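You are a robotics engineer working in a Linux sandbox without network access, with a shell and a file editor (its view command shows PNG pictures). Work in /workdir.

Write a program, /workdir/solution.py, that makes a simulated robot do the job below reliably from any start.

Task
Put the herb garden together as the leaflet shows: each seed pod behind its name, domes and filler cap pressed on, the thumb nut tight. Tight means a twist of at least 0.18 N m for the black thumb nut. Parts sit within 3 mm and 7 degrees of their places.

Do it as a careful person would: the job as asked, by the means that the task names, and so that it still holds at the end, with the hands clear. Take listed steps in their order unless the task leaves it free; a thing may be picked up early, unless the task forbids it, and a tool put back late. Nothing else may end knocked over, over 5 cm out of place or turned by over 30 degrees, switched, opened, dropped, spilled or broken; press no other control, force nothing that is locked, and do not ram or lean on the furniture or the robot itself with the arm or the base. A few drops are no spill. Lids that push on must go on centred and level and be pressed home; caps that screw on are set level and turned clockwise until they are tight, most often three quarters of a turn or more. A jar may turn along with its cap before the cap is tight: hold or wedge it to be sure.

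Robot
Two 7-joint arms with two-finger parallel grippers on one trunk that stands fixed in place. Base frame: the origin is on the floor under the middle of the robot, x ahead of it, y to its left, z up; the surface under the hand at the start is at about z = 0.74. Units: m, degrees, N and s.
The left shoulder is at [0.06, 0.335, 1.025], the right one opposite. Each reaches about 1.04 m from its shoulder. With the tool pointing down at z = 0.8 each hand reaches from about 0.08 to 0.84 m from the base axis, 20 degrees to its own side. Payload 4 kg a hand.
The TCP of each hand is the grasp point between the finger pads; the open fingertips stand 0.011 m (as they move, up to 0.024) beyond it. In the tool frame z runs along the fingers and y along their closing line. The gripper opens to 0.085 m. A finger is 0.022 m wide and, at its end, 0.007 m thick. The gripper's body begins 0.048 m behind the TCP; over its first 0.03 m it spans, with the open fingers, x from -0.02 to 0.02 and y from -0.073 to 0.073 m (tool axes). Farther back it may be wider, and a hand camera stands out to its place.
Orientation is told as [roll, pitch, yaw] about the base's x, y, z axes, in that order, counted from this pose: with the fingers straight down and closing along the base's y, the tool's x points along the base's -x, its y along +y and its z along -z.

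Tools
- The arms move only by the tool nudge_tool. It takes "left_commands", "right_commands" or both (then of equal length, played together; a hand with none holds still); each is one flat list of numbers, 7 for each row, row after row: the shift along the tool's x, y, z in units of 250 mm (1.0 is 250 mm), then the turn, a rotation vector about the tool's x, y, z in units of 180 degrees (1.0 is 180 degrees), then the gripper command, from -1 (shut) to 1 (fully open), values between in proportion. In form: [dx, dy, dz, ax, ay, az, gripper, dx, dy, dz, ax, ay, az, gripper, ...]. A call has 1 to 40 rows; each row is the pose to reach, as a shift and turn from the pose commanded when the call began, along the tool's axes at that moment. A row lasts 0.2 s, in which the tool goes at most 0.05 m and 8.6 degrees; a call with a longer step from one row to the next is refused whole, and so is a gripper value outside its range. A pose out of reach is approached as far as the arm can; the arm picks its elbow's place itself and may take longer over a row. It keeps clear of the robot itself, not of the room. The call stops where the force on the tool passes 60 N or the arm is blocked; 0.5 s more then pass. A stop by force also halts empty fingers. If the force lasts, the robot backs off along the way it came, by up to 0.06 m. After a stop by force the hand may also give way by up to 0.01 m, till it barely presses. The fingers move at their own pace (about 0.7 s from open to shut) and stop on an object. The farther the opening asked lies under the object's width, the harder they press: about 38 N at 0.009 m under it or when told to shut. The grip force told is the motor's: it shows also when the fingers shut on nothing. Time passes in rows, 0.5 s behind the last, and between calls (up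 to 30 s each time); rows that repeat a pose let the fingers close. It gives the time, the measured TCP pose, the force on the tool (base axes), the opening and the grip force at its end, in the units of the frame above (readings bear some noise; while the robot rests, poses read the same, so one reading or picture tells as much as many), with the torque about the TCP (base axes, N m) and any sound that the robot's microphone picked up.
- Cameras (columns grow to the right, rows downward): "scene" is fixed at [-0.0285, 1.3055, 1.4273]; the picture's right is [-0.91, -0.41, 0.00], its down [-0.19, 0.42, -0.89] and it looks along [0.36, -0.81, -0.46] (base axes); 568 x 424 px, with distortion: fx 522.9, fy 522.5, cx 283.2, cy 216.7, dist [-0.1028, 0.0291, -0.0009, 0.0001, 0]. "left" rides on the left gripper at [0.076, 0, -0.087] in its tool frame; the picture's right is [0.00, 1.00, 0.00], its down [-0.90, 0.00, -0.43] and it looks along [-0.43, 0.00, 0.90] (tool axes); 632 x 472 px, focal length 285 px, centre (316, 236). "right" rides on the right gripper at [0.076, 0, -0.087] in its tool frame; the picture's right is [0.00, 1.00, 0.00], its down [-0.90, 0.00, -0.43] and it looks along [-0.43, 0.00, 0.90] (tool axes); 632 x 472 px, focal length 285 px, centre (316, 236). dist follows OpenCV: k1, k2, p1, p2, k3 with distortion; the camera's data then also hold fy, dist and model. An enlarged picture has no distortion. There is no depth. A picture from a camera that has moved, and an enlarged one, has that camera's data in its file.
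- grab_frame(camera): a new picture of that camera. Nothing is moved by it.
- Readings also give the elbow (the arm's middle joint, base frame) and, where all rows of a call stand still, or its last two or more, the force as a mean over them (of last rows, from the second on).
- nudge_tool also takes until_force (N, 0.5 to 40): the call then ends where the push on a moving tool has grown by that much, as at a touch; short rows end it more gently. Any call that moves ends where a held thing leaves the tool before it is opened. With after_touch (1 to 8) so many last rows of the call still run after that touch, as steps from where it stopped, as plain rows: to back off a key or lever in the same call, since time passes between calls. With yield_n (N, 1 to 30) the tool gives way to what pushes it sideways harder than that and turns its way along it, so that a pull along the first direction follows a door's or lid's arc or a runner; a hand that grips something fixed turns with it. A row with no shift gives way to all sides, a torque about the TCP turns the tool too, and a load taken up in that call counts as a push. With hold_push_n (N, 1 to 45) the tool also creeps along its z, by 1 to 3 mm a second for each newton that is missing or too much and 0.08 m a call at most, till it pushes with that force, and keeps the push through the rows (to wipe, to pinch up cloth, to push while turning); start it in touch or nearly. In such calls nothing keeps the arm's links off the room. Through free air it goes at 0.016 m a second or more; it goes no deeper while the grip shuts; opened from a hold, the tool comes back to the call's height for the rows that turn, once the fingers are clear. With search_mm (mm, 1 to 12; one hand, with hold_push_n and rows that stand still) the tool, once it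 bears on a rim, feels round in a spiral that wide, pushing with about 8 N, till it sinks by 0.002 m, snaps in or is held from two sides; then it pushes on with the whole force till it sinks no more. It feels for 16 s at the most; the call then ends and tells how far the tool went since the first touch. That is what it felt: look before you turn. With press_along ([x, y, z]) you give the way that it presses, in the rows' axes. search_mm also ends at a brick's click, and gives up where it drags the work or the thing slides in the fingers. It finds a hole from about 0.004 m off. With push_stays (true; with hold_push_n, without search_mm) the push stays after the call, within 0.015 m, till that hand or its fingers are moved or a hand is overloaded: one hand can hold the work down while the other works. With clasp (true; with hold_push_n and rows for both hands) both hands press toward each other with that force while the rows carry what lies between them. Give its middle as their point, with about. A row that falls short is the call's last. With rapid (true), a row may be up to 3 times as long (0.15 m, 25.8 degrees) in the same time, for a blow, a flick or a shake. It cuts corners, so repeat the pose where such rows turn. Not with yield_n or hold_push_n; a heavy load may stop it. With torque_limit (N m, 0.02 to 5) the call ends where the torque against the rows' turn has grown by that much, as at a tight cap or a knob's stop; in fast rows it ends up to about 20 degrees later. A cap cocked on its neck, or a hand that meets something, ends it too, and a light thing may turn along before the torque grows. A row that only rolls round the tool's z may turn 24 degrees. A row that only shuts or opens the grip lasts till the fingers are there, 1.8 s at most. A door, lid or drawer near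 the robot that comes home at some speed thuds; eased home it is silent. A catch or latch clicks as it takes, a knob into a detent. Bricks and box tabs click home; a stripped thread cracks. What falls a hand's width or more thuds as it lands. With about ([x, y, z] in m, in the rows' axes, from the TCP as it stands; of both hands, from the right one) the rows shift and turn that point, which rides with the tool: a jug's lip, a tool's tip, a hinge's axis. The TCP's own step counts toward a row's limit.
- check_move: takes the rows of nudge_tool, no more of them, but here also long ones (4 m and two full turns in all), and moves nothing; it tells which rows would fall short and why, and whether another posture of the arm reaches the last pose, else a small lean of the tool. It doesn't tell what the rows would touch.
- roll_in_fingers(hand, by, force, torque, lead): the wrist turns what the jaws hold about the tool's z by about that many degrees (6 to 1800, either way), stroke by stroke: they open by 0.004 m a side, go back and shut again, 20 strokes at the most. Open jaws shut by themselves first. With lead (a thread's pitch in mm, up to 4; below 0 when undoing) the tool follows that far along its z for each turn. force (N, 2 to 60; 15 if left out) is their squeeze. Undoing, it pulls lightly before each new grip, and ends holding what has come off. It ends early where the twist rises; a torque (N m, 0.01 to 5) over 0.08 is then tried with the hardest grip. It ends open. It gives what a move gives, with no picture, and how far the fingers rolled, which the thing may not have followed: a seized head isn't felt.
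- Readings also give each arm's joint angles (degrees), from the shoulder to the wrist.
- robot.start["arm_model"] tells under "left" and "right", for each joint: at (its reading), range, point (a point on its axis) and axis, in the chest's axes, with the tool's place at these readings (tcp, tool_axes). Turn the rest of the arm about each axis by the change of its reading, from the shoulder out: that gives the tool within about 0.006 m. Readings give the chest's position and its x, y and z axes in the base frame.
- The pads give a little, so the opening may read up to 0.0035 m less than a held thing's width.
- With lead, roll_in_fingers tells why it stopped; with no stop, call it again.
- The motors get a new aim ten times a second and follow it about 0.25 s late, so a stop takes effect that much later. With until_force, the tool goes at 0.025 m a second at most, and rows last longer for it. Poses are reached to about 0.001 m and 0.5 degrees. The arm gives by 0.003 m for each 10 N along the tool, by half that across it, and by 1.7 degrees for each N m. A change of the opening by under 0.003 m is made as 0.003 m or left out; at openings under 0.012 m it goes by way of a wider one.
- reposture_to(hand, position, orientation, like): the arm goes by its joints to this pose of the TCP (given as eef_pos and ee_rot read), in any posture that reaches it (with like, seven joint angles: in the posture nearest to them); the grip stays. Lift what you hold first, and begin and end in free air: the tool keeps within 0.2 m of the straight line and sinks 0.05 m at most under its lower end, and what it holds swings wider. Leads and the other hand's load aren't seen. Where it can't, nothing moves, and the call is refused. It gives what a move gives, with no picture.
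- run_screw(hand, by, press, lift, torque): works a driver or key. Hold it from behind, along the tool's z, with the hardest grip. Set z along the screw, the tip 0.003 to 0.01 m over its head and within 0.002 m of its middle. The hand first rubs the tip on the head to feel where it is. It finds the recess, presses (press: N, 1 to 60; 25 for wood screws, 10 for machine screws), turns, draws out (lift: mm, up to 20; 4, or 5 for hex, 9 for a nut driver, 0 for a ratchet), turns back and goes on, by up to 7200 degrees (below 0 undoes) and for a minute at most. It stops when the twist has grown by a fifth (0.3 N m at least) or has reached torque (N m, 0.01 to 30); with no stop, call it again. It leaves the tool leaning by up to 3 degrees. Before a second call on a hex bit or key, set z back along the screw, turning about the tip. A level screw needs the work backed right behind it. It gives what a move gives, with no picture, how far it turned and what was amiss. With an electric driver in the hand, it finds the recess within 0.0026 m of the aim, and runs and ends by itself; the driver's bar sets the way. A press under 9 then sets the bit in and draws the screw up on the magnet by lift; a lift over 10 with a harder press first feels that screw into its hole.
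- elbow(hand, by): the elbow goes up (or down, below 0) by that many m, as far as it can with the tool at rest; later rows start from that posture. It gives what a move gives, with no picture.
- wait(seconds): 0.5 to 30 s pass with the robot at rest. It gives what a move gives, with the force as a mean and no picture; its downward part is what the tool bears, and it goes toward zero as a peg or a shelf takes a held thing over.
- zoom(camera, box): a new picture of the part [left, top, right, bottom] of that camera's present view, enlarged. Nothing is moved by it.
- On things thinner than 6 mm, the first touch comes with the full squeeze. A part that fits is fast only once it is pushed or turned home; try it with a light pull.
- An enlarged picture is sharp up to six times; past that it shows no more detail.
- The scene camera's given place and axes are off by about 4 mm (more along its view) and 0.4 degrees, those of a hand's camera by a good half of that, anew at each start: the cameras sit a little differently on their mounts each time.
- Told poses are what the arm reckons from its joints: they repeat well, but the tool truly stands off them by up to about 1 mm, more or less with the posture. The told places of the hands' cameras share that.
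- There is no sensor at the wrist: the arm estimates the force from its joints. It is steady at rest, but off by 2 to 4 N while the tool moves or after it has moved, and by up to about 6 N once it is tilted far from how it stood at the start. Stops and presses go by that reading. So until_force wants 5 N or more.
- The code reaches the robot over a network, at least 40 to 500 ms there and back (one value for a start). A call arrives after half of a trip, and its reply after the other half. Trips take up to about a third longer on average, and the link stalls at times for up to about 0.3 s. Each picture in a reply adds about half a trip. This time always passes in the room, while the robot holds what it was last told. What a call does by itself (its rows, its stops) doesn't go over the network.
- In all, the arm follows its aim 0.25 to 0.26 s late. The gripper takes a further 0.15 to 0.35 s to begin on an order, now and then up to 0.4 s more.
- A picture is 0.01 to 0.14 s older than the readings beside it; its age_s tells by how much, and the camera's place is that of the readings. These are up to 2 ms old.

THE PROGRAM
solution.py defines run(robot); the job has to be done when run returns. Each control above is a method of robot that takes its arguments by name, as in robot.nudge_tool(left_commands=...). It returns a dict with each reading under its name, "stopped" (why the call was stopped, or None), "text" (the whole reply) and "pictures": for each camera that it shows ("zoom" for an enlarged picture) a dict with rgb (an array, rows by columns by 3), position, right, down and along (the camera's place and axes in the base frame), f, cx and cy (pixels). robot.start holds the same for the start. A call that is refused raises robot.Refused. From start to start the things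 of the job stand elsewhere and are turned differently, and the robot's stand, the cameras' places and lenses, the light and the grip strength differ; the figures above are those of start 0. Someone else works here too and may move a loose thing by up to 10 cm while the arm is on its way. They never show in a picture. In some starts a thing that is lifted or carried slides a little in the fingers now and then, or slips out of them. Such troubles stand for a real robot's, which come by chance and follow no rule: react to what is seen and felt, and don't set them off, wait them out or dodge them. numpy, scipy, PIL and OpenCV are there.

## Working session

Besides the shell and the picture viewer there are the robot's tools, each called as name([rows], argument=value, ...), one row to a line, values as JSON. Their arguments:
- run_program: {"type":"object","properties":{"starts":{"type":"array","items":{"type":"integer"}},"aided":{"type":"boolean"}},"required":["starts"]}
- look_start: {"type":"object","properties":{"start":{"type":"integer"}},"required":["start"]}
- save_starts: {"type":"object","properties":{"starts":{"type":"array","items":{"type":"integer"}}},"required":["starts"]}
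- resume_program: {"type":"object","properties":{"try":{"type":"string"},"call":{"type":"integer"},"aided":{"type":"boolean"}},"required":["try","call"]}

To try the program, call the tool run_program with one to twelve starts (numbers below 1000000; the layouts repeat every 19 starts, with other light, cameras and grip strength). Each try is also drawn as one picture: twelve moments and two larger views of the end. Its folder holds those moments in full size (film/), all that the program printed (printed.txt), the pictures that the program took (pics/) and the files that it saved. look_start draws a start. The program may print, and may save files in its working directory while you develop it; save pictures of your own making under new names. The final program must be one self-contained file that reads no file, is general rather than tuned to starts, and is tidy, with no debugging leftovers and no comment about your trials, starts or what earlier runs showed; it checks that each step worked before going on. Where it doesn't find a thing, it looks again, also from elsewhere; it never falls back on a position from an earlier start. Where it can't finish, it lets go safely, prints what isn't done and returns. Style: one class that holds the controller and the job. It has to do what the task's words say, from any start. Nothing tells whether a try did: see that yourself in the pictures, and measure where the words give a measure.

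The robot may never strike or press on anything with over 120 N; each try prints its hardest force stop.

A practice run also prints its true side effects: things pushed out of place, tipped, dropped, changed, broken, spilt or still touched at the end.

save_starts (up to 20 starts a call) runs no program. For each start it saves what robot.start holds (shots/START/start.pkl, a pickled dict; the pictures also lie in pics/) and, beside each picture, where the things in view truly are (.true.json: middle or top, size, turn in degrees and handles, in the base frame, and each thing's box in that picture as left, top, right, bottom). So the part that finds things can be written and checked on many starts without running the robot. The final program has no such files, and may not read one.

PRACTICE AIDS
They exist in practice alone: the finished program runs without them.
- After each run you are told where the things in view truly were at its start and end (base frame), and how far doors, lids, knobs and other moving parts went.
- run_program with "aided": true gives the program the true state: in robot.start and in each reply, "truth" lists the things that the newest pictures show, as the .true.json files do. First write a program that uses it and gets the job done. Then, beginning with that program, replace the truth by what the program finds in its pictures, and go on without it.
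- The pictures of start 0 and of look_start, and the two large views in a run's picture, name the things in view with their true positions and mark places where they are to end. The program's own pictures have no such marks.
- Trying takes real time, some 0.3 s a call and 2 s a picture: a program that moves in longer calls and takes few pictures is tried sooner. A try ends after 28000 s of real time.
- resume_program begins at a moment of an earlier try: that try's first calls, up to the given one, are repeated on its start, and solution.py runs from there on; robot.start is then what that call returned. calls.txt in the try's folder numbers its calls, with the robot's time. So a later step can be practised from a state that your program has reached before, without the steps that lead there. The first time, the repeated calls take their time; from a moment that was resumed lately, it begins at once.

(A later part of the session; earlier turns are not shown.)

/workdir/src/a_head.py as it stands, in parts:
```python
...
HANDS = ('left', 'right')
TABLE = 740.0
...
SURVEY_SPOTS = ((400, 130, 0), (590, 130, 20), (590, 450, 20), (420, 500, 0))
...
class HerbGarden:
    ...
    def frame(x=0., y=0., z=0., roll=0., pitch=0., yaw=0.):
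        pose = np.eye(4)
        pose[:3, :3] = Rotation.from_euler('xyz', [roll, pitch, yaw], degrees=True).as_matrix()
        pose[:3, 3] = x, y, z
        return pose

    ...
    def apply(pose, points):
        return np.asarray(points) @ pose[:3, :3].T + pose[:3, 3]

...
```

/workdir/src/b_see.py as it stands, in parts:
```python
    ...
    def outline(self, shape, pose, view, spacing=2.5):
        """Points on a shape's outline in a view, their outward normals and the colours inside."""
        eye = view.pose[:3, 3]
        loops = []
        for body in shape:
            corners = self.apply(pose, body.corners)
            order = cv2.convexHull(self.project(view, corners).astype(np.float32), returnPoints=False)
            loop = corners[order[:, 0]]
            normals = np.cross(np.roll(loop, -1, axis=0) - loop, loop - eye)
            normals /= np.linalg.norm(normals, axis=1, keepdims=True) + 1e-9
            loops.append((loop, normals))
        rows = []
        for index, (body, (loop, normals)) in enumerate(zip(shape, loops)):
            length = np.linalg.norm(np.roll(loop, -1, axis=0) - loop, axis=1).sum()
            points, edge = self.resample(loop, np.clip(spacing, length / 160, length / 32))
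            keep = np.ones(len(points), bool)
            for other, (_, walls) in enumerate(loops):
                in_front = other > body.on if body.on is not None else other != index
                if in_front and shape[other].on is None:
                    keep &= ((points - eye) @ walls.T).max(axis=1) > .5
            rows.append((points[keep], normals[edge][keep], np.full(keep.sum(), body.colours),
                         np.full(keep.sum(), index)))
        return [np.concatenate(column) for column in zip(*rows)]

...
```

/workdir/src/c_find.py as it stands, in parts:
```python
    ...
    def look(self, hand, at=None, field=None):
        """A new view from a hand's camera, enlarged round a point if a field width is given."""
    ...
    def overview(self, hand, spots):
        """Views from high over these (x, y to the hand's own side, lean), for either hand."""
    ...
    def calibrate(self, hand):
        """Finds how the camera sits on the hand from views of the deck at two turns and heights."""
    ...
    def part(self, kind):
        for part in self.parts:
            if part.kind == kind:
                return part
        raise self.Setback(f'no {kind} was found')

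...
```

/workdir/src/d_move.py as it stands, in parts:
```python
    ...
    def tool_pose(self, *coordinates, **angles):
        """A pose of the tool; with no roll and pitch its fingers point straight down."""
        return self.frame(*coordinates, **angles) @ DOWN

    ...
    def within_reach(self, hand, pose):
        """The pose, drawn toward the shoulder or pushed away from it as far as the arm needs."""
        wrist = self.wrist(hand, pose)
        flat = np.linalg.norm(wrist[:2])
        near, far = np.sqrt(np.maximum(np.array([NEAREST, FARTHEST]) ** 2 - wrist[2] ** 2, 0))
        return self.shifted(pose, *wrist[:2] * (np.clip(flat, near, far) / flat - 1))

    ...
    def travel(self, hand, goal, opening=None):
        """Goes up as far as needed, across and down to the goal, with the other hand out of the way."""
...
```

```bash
        return (part.pose @ self.tool_pose(*grip.pinch, 0, lean, turn)
                @ self.frame(z=bite - self.fingertip(grip.width)))

    def awkwardness(self, hand, pose, climb):
        return self.strain(hand, pose) + self.strain(hand, self.shifted(pose, z=climb))

    def crowding(self, cloud, pose, gaps):
        room = min(self.room(cloud, pose, self.hand_boxes(gap), .5) for gap in gaps)
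        return np.inf if room < 3.5 else 30 / room - 1

    def plan_put(self, hand, part, hold, place, swing):
        """The cost and turn of the best way to set a held part into a place."""
        if place.kind == 'nut' and place.base and hold[2, 2] > -.995:
            return np.inf, None
        width, cloud = GRIPS[part.kind].width, self.obstacles(part)
        options = []
        for turn in place.turns:
            pose = self.seat(place, turn) @ np.linalg.inv(hold)
            aim = 300 if place.kind == 'nut' and place.base else swing
            options.append((self.awkwardness(hand, pose, place.entry + 15)
                            + abs(self.swing(hand, pose) - aim) / 90, turn, pose))
        best = np.inf, None
        for cost, turn, pose in sorted(options, key=lambda option: option[0]):
            if cost < best[0]:
                cost += self.crowding(cloud, pose, (width, width + RELEASE))
                best = min(best, (cost, turn), key=lambda option: option[0])
        return best

    def plan_pick(self, part, place, hands=HANDS):
        """The best hand, turn, lean and opening to take a part with for a place, or None."""
        grip, cloud = GRIPS[part.kind], self.obstacles(part)
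        options = []
        for hand, turn, lean in product(hands, grip.turns, LEANS):
            pose = self.grasp(part, turn, lean)
            cost = (self.awkwardness(hand, pose, 50) + abs(lean) / 5 + (hand != self.working)
                    + abs(self.swing(hand, pose) - self.swing(hand, self.tool(hand))) / 120
                    + 8 * (part.kind == 'hood' and turn != grip.turns[0]))
            options.append(Record(hand=hand, turn=turn, lean=lean, pose=pose, cost=cost))
        best, hopeless = Record(cost=np.inf), set()
        for option in sorted(options, key=lambda option: option.cost):
            if option.cost >= best.cost:
                break
            family = option.hand, option.lean, part.kind in ROUND or option.turn
            if family in hopeless:
                continue
            crowding, option.opening = min(
                (self.crowding(cloud, option.pose, (grip.width, grip.width + spare)) + extra, grip.width + spare)
                for spare, extra in ((16, 0), (9, 2)))
            option.cost += crowding
            if option.cost < best.cost:
                cost, _ = self.plan_put(option.hand, part, np.linalg.inv(option.pose) @ part.pose, place,
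                                        self.swing(option.hand, option.pose))
                if cost == np.inf:
                    hopeless.add(family)
                option.cost += cost
                best = min(best, option, key=lambda option: option.cost)
        return best if best.cost < np.inf else None

    def seat(self, place, turn):
        base = place.base.pose if place.base else np.eye(4)
        if place.kind == 'nut' and place.base:
            return self.frame(*self.apply(base, place.pose[:3, 3]), yaw=turn)
        return base @ place.pose @ self.frame(yaw=turn)

    def resting_place(self, part):
        """A free spot on the table that both hands reach, to change the grip on a part."""
        cloud = self.obstacles(part)[:, :2]
        spots = np.array(list(product(range(300, 640, 20), range(-360, 361, 20))), float)
        free = np.array([np.linalg.norm(cloud - spot, axis=1).min() for spot in spots])
        far = np.max([np.linalg.norm(spots - shoulder[:2], axis=1) for shoulder in SHOULDERS.values()], axis=0)
        spot = spots[np.argmax(np.minimum(free, 90) - np.maximum(far - 660, 0) / 2 - abs(spots[:, 0] - 480) / 20)]
        return Record(kind=part.kind, base=None, pose=self.frame(*spot, TABLE), turns=ANY_TURN, entry=5)

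    # ---------------------------------------------------------------- handling

    def pick(self, part, place):
        """Takes a part for a place. Returns the hand and the place it can bring the part to."""
        for _ in range(5):
            goal = place
            plan = self.plan_pick(part, goal)
            if plan is None:
                goal = self.resting_place(part)
                plan = self.plan_pick(part, goal)
            if plan is None:
                raise self.Setback(f'no hand can get at the {part.kind}')
            hand, grip = plan.hand, GRIPS[part.kind]
            lookout = self.shifted(plan.pose, z=45) @ self.frame(-50 * (part.kind == 'post'))
            self.travel(hand, self.above(hand, lookout, plan.opening), plan.opening)
            before = part.pose
            view = self.look(hand, *((self.apply(part.pose, (0, 0, SHOULDER)), 70) if part.kind == 'post' else ()))
            if not self.locate(part, view):
                self.relocate(part, view)
            elif np.linalg.norm(part.pose[:3, 3] - before[:3, 3]) < 6:
                break
        else:
            raise self.Setback(f'the {part.kind} could not be measured')
        pose = self.grasp(part, plan.turn, plan.lean)
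        top = max(self.apply(part.pose, body.corners)[:, 2].max() for body in self.shapes[part.kind])
        hover = self.shifted(pose, z=top + 8 - self.bottom(pose, self.hand_boxes(plan.opening)))
        self.descend(hand, hover)
        if self.lower(hand, pose) > 2.5 and self.lower(hand, pose) > 2.5:
            raise self.Setback(f'the fingers met something on their way round the {part.kind}')
        self.grip(hand, grip.width - grip.squeeze)
        if not -4 < self.gap(hand) - grip.width < 2.5 or self.state[hand + '_grip_force'] < 5:
            self.grip(hand, plan.opening)
            raise self.Setback(f'the fingers did not get hold of the {part.kind}')
        tool = self.tool(hand)
        hold = np.linalg.inv(tool) @ part.pose
        hold[1, 3] -= self.apply(hold, grip.pinch)[1]
        self.held[hand] = Record(part=part, pose=hold, gap=self.gap(hand))
        return hand, goal

    def descend(self, hand, goal):
        """Goes across at the present height, then down to the goal."""
        start = self.tool(hand)
        corner = self.within_reach(hand, self.shifted(goal, z=max(0, start[2, 3] - goal[2, 3])))
        path = self.line(hand, start, corner, 25)
        if np.linalg.norm(corner[:2, 3] - start[:2, 3]) > 10:
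            path.append(corner)
        self.follow(hand, path + [self.within_reach(hand, pose) for pose in self.line(hand, corner, goal, 18)])

    def aim(self, hand, place):
        """Measures the held part and its place from close by; returns the tool's pose that seats it."""
        hold = self.held[hand]
        for _ in range(3):
            cost, turn = self.plan_put(hand, hold.part, hold.pose, place, self.swing(hand, self.tool(hand)))
            if turn is None:
                raise self.Setback(f'the {place.kind} cannot be brought to its place as it is held')
            planned = self.seat(place, turn) @ np.linalg.inv(hold.pose)
            aside = {'deck': 100, 'hood': 45, 'nut': 70}.get(place.kind, 50)
            lookout = self.shifted(planned, z=place.entry + 10) @ self.frame(-aside)
            self.travel(hand, self.above(hand, lookout, self.gap(hand)))
            view = self.look(hand)
            self.locate_held(hand, view)
            if place.kind in ('hood', 'nut') and place.base:
                view = self.look(hand, self.apply(self.part('post').pose, (0, 0, SHOULDER + HUB_TOP)), 70)
            if place.base:
                self.locate_base(hand, place, view)
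            goal = self.seat(place, turn) @ np.linalg.inv(hold.pose)
            if np.linalg.norm(goal[:3, 3] - planned[:3, 3]) < 10:
                break
        return goal

    def insert(self, hand, place):
        """Brings the held part into its place, feeling for the way if it catches on a rim."""
        for _ in range(3):
            goal = self.aim(hand, place)
            self.travel(hand, self.shifted(goal, z=place.entry + 5))
            leeway = min(place.entry / 2, 4) + 2
            goal = self.shifted(goal, z=-2)
            if self.lower(hand, goal) < leeway:
                return
            self.push(hand, 10, 2, search_mm=4)
            if self.lower(hand, self.shifted(self.tool(hand), z=goal[2, 3] - self.tool(hand)[2, 3])) < leeway:
                return
        raise self.Setback(f'the {place.kind} did not go into its place')

    def release(self, hand, place):
        hold, self.held[hand] = self.held[hand], None
        part = hold.part
        self.grip(hand, GRIPS[part.kind].width + RELEASE)
        if place.base:
            part.place = place
            self.seated.append(part)
            self.settle()
        else:
            part.pose = self.frame(*(self.tool(hand) @ hold.pose)[:2, 3], TABLE)

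    def press_home(self, hand, part):
        """Presses on top of a part with the fingertips."""
        top = max(body.corners[:, 2].max() for body in self.shapes[part.kind])
        yaw = self.heading(-self.tool(hand)[:3, 0])
        touch = self.tool_pose(*self.apply(part.pose, (0, 0, top + self.fingertip(PRESS_GAP))), yaw=yaw)
        self.move(hand, self.shifted(self.tool(hand), z=touch[2, 3] + 14 - self.tool(hand)[2, 3]))
        self.grip(hand, PRESS_GAP)
        self.lower(hand, self.shifted(touch, z=-4))
        self.push(hand, 45, 12)

    def draw_near(self, hand):
        """Slides the trough, by the handle of the deck in it, to where the hands reach all its places."""
        trough = self.part('trough')
        needs = [('right', (*hole, 170)) for hole in PLANT_HOLES]
        needs += [('left', (*FILLER_HOLE, 170)), ('left', (*DIPSTICK_HOLE, 190)), ('left', (0, SOCKET_Y, 260))]
        cloud = self.obstacles(trough)
        boxes = np.array([[body.corners.min(axis=0), body.corners.max(axis=0)] for body in self.shapes['trough']])

        def shortfall(shift):
            pose = self.shifted(trough.pose, *shift)
            spans = [np.linalg.norm(self.wrist(arm, self.tool_pose(*self.apply(pose, spot)))) for arm, spot in needs]
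            return max(0, max(spans) - (FARTHEST - 12))

        def room(shift):
            return self.room(cloud, self.shifted(trough.pose, *shift), boxes)

        shifts = np.array(list(product(range(0, -260, -10), range(-150, 151, 10))), float)
        costs = [10 * shortfall(shift) + np.linalg.norm(shift) for shift in shifts]
        least, best = min(room((0, 0)) - 1, 12), (np.inf, None)
        for cost, shift in sorted(zip(costs, shifts), key=lambda option: option[0]):
            if cost < best[0] and room(shift) > least:
                cost += 4 * max(0, least + 13 - room(shift))
                if cost < best[0] and all(room(shift * share) > least for share in np.linspace(0, 1, 8)):
                    best = cost, shift
        if best[1].any():
            self.move(hand, self.shifted(self.tool(hand), *best[1]), 10)
            trough.pose = self.shifted(trough.pose, *best[1])

    def turn(self, hand, angle, opening, sink=0., step=24., **options):
        count = int(np.ceil(abs(angle) / step))
        rows = [((0, 0, sink * share), (0, 0, angle * share), opening) for share in np.arange(1, count + 1) / count]
        return self.nudge(hand, rows, **options)

    def tighten(self, hand):
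        """Runs the nut down the stud, stroke by stroke, and pulls it tight."""
        grip = GRIPS['nut']
        light, hard, wide = grip.width - 5, grip.width - 12, grip.width + 12
        self.turn(hand, self.swing(hand, self.tool(hand)) - 45, light, step=20, hold_push_n=5)
        self.held[hand] = None
        for _ in range(12):
            self.grip(hand, wide)
            self.turn(hand, self.swing(hand, self.tool(hand)) - 315, wide)
            self.grip(hand, light)
            if self.turn(hand, 270, light, .75, torque_limit=.2):
                self.grip(hand, hard)
                twists = []
                while len(twists) < 7 and sum(twist > .38 for twist in twists) < 2:
                    self.turn(hand, 5, hard, step=2.5)
                    twists.append(self.state[hand + '_wrist_torque'][2])
                if max(twists) > .38:
                    return
        raise self.Setback('the nut did not get tight')

    def install(self, place):
        """Fetches a part and fits it into its place."""
        while True:
            loose = [part for part in self.parts if part.kind == place.kind and not part.place]
            if not loose:
                raise self.Setback(f'no {place.kind} was found')
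            part = min(loose, key=lambda part: part.pose[0, 3])
            hand, goal = self.pick(part, place)
            hold = self.held[hand]
            self.insert(hand, goal)
            if goal is place:
                break
            self.release(hand, goal)
        snaps = self.snaps
        if place.kind == 'deck':
            self.draw_near(hand)
        elif place.kind in ('dome', 'cap'):
            self.push(hand, 22)
        elif place.kind == 'nut':
            self.tighten(hand)
        self.held[hand] = hold
        self.release(hand, place)
        if place.kind in ('dome', 'cap') and self.snaps == snaps:
            self.press_home(hand, part)
        self.inspect(hand, part)

    def inspect(self, hand, part):
        self.move(hand, self.above(hand, self.shifted(self.tool(hand), z=45), self.gap(hand)))
        self.look(hand)

    # ---------------------------------------------------------------- the job

    def read_labels(self, views):
        """The herb that each plant hole is labelled with."""
        deck, votes = self.part('deck'), np.zeros((len(PLANT_HOLES), len(HERBS)))
        for (row, (x, _)), view in product(enumerate(PLANT_HOLES), views):
            spots = [(x + dx, LABEL_Y + dy, DECK_TOP) for dx, dy in product(range(-22, 23, 4), (-5, 0, 5))]
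            classes = self.classes_at(view, self.project(view, self.apply(deck.pose, spots)))
            votes[row] += [np.count_nonzero(classes & colour) for colour in HERBS.values()]
        return [list(HERBS)[column] for column in linear_sum_assignment(-votes)[1]]

    def places(self, herbs):
        """The leaflet's steps, in its order."""
        def place(kind, base, x, y, z, entry, turns=ANY_TURN):
            return Record(kind=kind, base=self.part(base), pose=self.frame(x, y, z), entry=entry, turns=turns)

        yield place('deck', 'trough', 0, 0, DECK_FOOT, 8, (0,))
        for hole in PLANT_HOLES:
            yield place('basket', 'deck', *hole, DECK_TOP - 42, 42)
        for herb, hole in zip(herbs, PLANT_HOLES):
            yield place(herb, 'deck', *hole, DECK_TOP - 26, 40)
        for hole in PLANT_HOLES:
            yield place('dome', 'deck', *hole, DECK_TOP + 7, 7)
        yield place('cap', 'deck', *FILLER_HOLE, DECK_TOP - 10, 10)
        yield place('dipstick', 'deck', *DIPSTICK_HOLE, DECK_TOP - 49, 49)
        yield place('post', 'trough', 0, SOCKET_Y, POST_FOOT, RIM - POST_FOOT, (0, 90, 180, 270))
        yield place('hood', 'post', 0, -HUB_Y, SHOULDER, STUD_TOP - SHOULDER, (0,))
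        yield place('nut', 'hood', 0, HUB_Y, HUB_TOP + 6, 5)

    def recover(self):
        """Gets the hand up and clear after a setback and takes stock of the loose things anew."""
        hand = self.working
        if hand:
            if self.held[hand]:
                place = self.resting_place(self.held[hand].part)
                self.insert(hand, place)
                self.release(hand, place)
            self.move(hand, self.above(hand, self.shifted(self.tool(hand), z=30), self.gap(hand)))
        self.parts = [part for part in self.parts if part.place or part.kind in (*LARGE, 'post')]
        self.complete(self.overview('right', SURVEY_SPOTS) + self.overview('left', SURVEY_SPOTS), KIT)

    def run(self):
        views = self.survey()
        for place in self.places(self.read_labels(views)):
            for attempt in range(2):
                try:
                    self.install(place)
                    break
                except self.Setback as setback:
                    print(f'{place.kind}: {setback}')
                    self.recover()
        if self.working:
            self.park(self.working)


def run(robot):
    HerbGarden(robot).run()
E
python3 - <<'E'
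s=open('a_head.py').read()
s=s.replace("CAMERA = np.array([76., 0, -87])\nWIDEST = 85\n","""NEAREST, FARTHEST = 275, 724
CAMERA = np.array([[0, -.9025, -.4307, 76], [1, 0, 0, 0], [0, -.4307, .9025, -87], [0, 0, 0, 1]])
WIDEST, RELEASE, PRESS_GAP = 85, 8, 12
LEANS = (0, 8, -8, 16, -16, 25, -25, 35, -35)
SURVEY_SPOTS = ((400, 130, 0), (590, 130, 20), (590, 450, 20), (420, 500, 0))
OTHER_SPOTS = ((330, 300, -10), (500, -30, 10), (660, 290, 35), (520, 620, 15))
""")
s=s.replace("# The kit. Deck","""# What is on the table, in the order in which it is looked for. The post stands in the holder.
LARGE = ('deck', 'trough', 'leaflet', 'hood', 'holder')
ROUND = (*HERBS, 'basket', 'dome', 'cap', 'dipstick', 'nut')
KIT = {kind: 4 if kind in ('basket', 'dome') else 1 for kind in LARGE + ROUND}

# The kit. Deck""").replace("HUB_Y, HUB_TOP = 46, 20","HUB_Y, HUB_TOP = 46, 20\nHOLDER_FLOOR = 6")
s=s.replace("        self.parts = {}\n","        self.parts, self.seated = [], []\n        self.working, self.snaps = 'left', 0\n").replace("import least_squares","import least_squares, linear_sum_assignment")
open('a_head.py','w').write(s)
s=open('c_find.py').read()
s=s.replace("        self.complete(views, KIT)\n","        self.complete(views, KIT)\n        return views\n").replace("        self.parts.remove(part)\n","        self.forget(part)\n")
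s=s.replace("    def settle(self):","    def forget(self, part):\n        self.parts = [other for other in self.parts if other is not part]\n\n    def settle(self):")
open('c_find.py','w').write(s)
s=open('d_move.py').read()
s=s.replace("self.parts.remove(hold.part)","self.forget(hold.part)")
open('d_move.py','w').write(s)
E
cd ..; sed -i "s/for f in('a_head.py','b_see.py','c_tmp.py')/for f in('a_head.py','b_see.py','c_find.py','d_move.py','e_job.py')/" tp.py
cat > t2.py <<'E'
from tp import *
from lay import truth
import sys
ims=[]
for s in map(int,sys.argv[1:]):
    g=G(s); V=[]
    for h in HANDS: v=g.make_view(h,g.state['pictures'][h]); v.rgb=g.state['pictures'][h]['rgb']; V.append(v)
    t=time.time(); g.take_stock(V,g.missing()); T=truth(s); out=[]
    for p in g.parts:
        c=p.pose@[0,18.5 if p.kind=='trough' else 0,0,1]
        d=[np.linalg.norm(np.array(q['centre'][:2])*1000-c[:2]) for q in T if p.kind in q['name']]
        if d and min(d)>6: out.append(f'{p.kind}:{min(d):.0f}')
    print(s,round(time.time()-t,1),'missing',g.missing(),out,[ps(p.pose) for p in g.parts if p.kind=='leaflet'])
    ims+=[draw(g,v,[(p.kind,p.pose) for p in g.parts]) for v in V]
tile(ims,4,sc=.75)
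E
python3 t2.py 0 1 2 3 7 8 13 16
```

```text
Traceback (most recent call last):
  File "/workdir/t2.py", line 8, in <module>
    t=time.time(); g.take_stock(V,g.missing()); T=truth(s); out=[]
                   ~~~~~~~~~~~~^^^^^^^^^^^^^^^
  File "<string>", line 442, in take_stock
  File "<string>", line 427, in find
  File "<string>", line 388, in proposals
ValueError: zero-size array to reduction operation maximum which has no identity
```

View /workdir/v/m1.png

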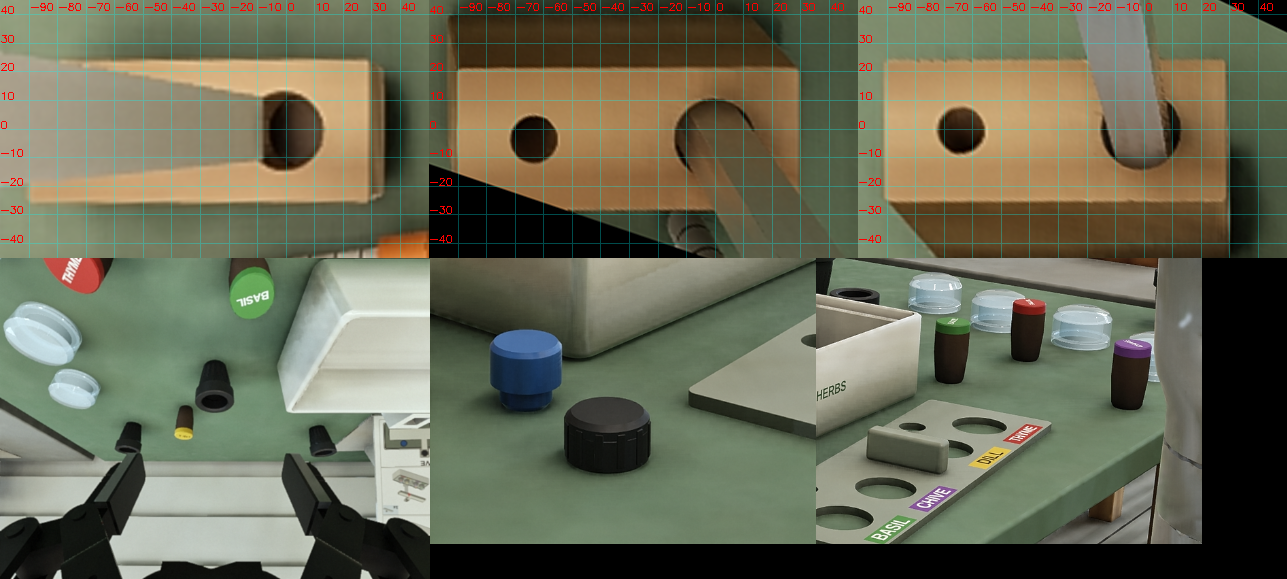

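```bash
cd /workdir; sed -i 's/keep &= ((points - eye) @ walls.T).max(axis=1) > .5/keep \&= ((points - eye) @ walls.T).max(axis=1) > (.4 if other < index else -.2)/' src/b_see.py; python3 t2.py 0 1 2 3 7 8 13 16
```

```text
0 26.1 missing ['trough', 'leaflet', 'basil', 'chive', 'dill', 'thyme', 'basket', 'basket', 'dipstick'] ['basket:6', 'dome:138'] []
1 26.3 missing [] ['hood:7', 'dome:130'] [[830.11, 290.34, 740.0, 0.0, 0.0, -93.65]]
2 27.0 missing ['leaflet', 'basket', 'cap'] ['dome:104'] []
3 26.1 missing ['deck', 'trough', 'leaflet', 'dill', 'basket', 'cap'] ['basket:355', 'basket:7', 'dome:98'] []
7 28.1 missing ['deck', 'trough', 'basket', 'basket'] ['hood:9', 'dome:118'] [[516.78, -642.37, 740.0, 0.0, 0.0, -179.77]]
8 27.1 missing ['cap'] ['dome:134'] [[258.89, 257.9, 740.0, -0.0, 0.0, -140.78]]
13 28.6 missing ['deck', 'trough', 'leaflet', 'holder', 'basket', 'basket', 'dipstick'] ['hood:8', 'dome:145'] []
16 30.2 missing ['deck', 'basket'] ['post:59', 'dome:94'] [[339.23, 211.23, 740.0, -0.0, 0.0, 89.86]]
```

View /workdir/v/m1.png

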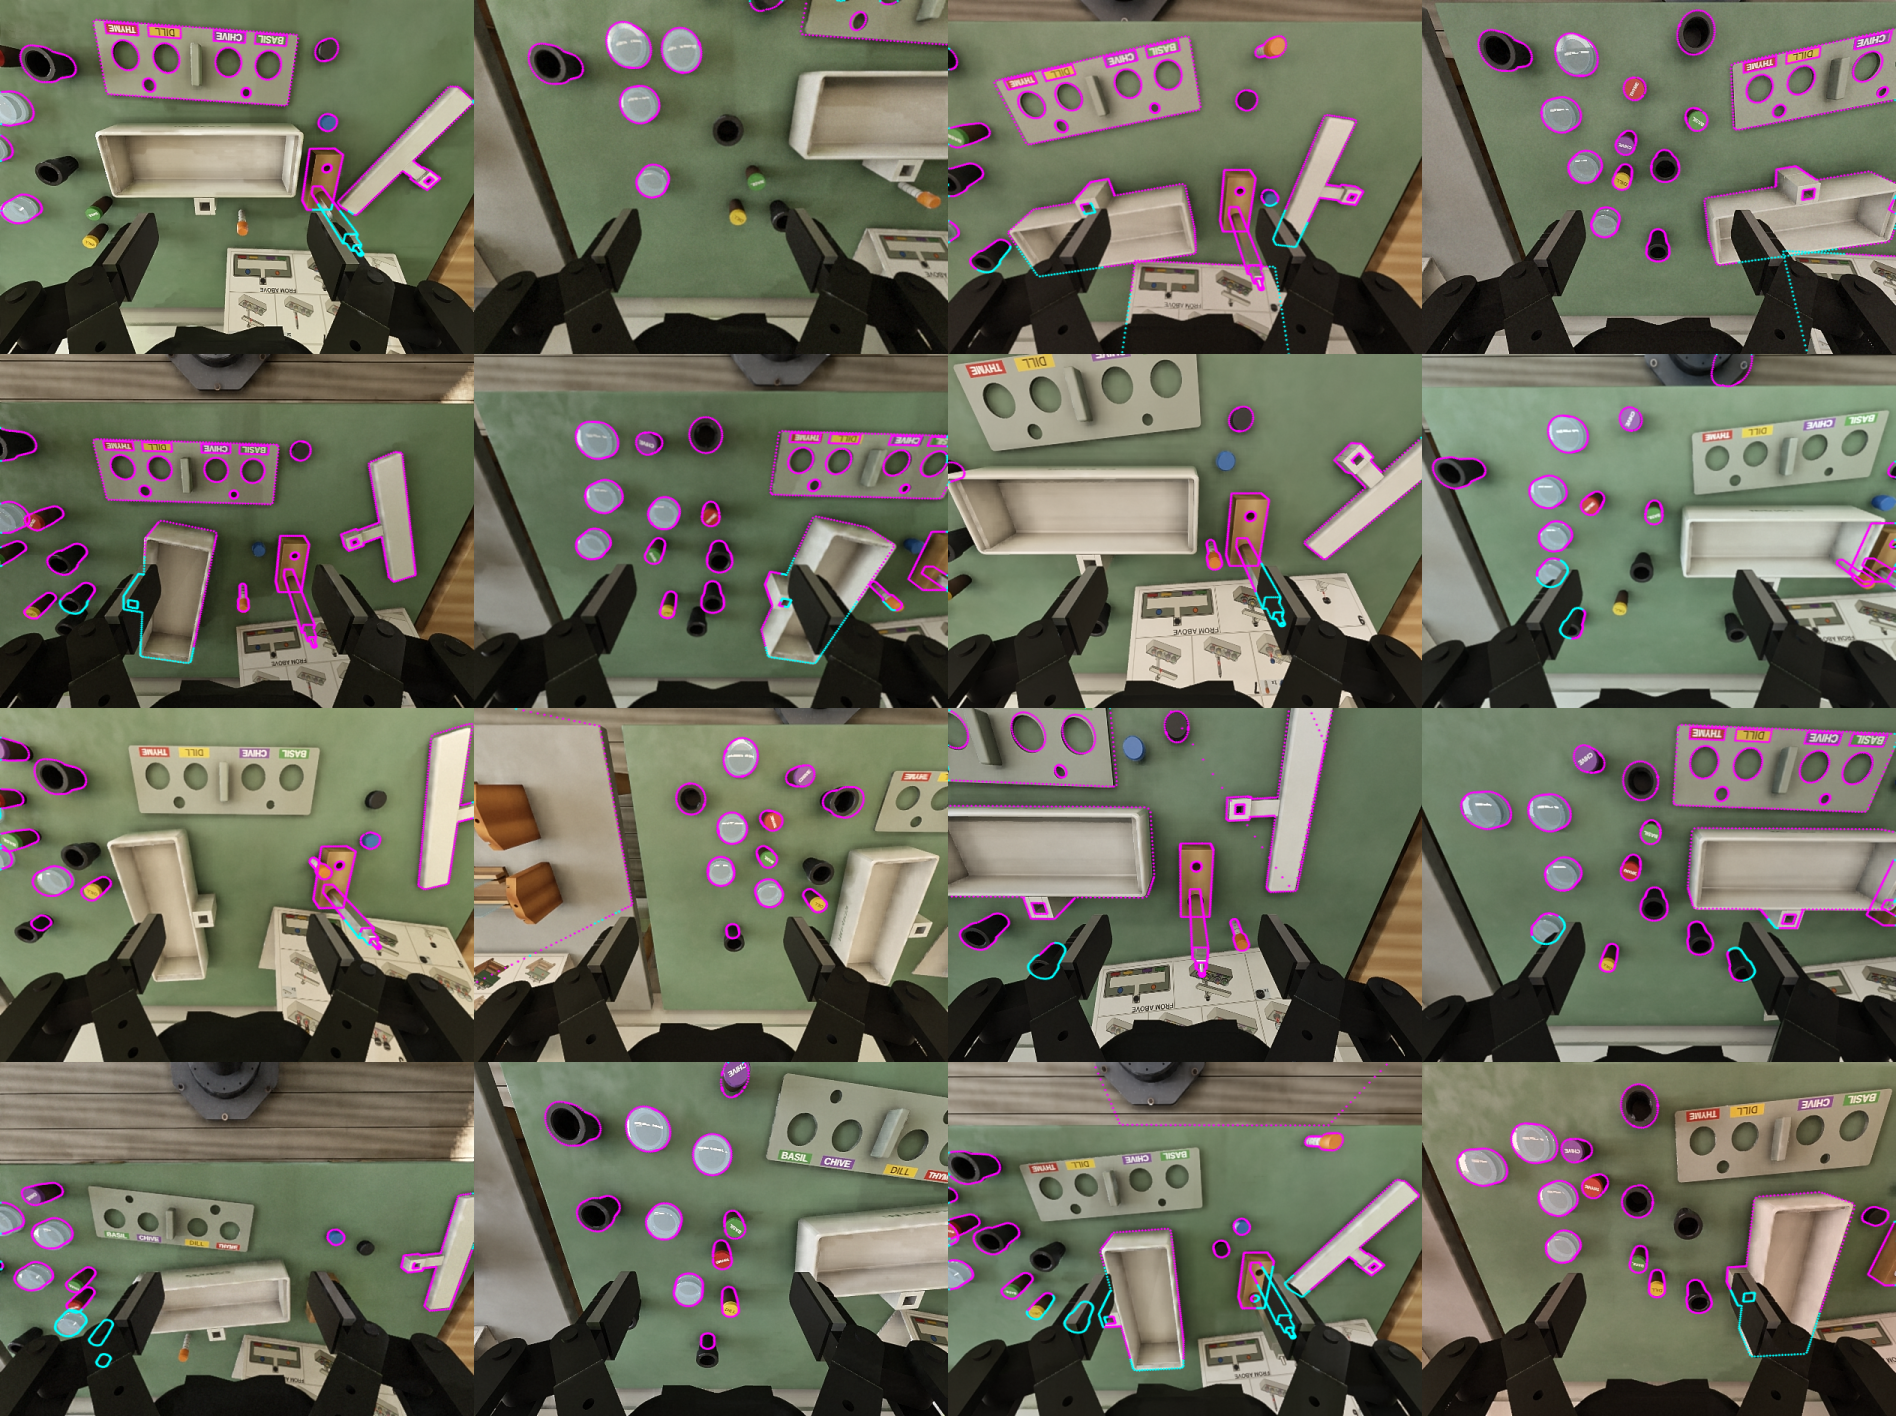

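```bash
cd /workdir; cat > src/z_dev.py <<'E'


import pickle, time, traceback
class Dev(HerbGarden):
    n=0
    def __init__(s,robot):
        s.logf=open('log.txt','w'); s.T0=time.time(); s.truths={}; s.tag=''; s.ncall=0
        super().__init__(robot)
    def log(s,*a): print(f"{s.state['t']:.0f} c{s.ncall}",*a,file=s.logf,flush=True)
    def call(s,control,**kw):
        s.ncall+=1
        try: r=super().call(control,**kw)
        except s.Setback as e: s.log('REFUSED',e); raise
        heard=[l for l in r['text'].split('\n') if l.startswith('heard')]
        if control=='nudge_tool':
            h='left' if 'left_commands' in kw else 'right'; o={k:v for k,v in kw.items() if 'commands' not in k and k!='press_along'}
            s.log('  .',h[0],len(kw[h+'_commands'])//7,o or '',(np.array(r[h+'_eef_pos'])*1000).round(1).tolist(),r[h+'_ee_rot'],'F',r[h+'_ft_force'],'Tz',r[h+'_wrist_torque'][2],'g',round(r[h+'_finger_gap']*1000,1),r[h+'_grip_force'],'q7',r[h+'_joint angles'][6],(r['stopped'] or '')[:110],heard or '')
        return r
    def make_view(s,hand,picture):
        v=super().make_view(hand,picture); v.n=s.n
        d=dict(picture); d['jpg']=cv2.imencode('.png',d.pop('rgb'))[1]
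        hold=s.held[hand]
        pickle.dump(dict(hand=hand,picture=d,state={k:x for k,x in s.state.items() if k not in('pictures','arm_model')},mount=s.mount,tag=s.tag,mat=dict(s.mat_colour),
            parts=[(p.kind,p.pose,bool(p.place)) for p in s.parts],hold=hold and (hold.part.kind,hold.pose)),open(f'v{s.n:03d}.pkl','wb'))
        s.log('view',s.n,hand,s.tag); s.n+=1
        return v
def ps(p): return np.r_[p[:3,3],Rotation.from_matrix(p[:3,:3]).as_euler('xyz',degrees=True)].round(1).tolist()
E
cat > src/x_data.py <<'E'
def run(robot):
    g=Dev(robot); T={}
    def note():
        for t in g.state.get('truth',[]): T[t['name']]=t
    for h in HANDS: g.make_view(h,robot.start['pictures'][h])
    note()
    g.overview('right',SURVEY_SPOTS); note(); g.overview('left',SURVEY_SPOTS); note()
    for kind,name,off in(('deck','grey planter deck',0),('trough','herb trough',-18.5),('post','lamp post',0)):
        t=T[name]; g.parts.append(Record(kind=kind,place=None,pose=g.frame(*np.array(t['centre'][:2])*1000,t['foot_top_z'][0]*1000,yaw=t['yaw'])@g.frame(0,off)))
    for h in HANDS:
        try: g.calibrate(h); print(h,ps(g.mount[h]),g.state['t'])
        except g.Setback as e: print(e)
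        if h=='left':
            p=g.part('post'); yaw=180
            pose=g.tool_pose(*p.pose[:2,3],TABLE+232,yaw=yaw)@g.frame(-50)
            try:
                g.travel(h,g.within_reach(h,pose)); g.tag='post'; g.look(h,g.apply(p.pose,(0,0,150)),70); g.tag=''
            except g.Setback as e: print(e)
E
cat > mk.sh <<'E'
cd /workdir/src; cat a_head.py b_see.py c_find.py d_move.py e_job.py "$@" > ../solution.py
E
sh mk.sh z_dev.py x_data.py; python3 -c "import solution"
```

```text
(no output)
```

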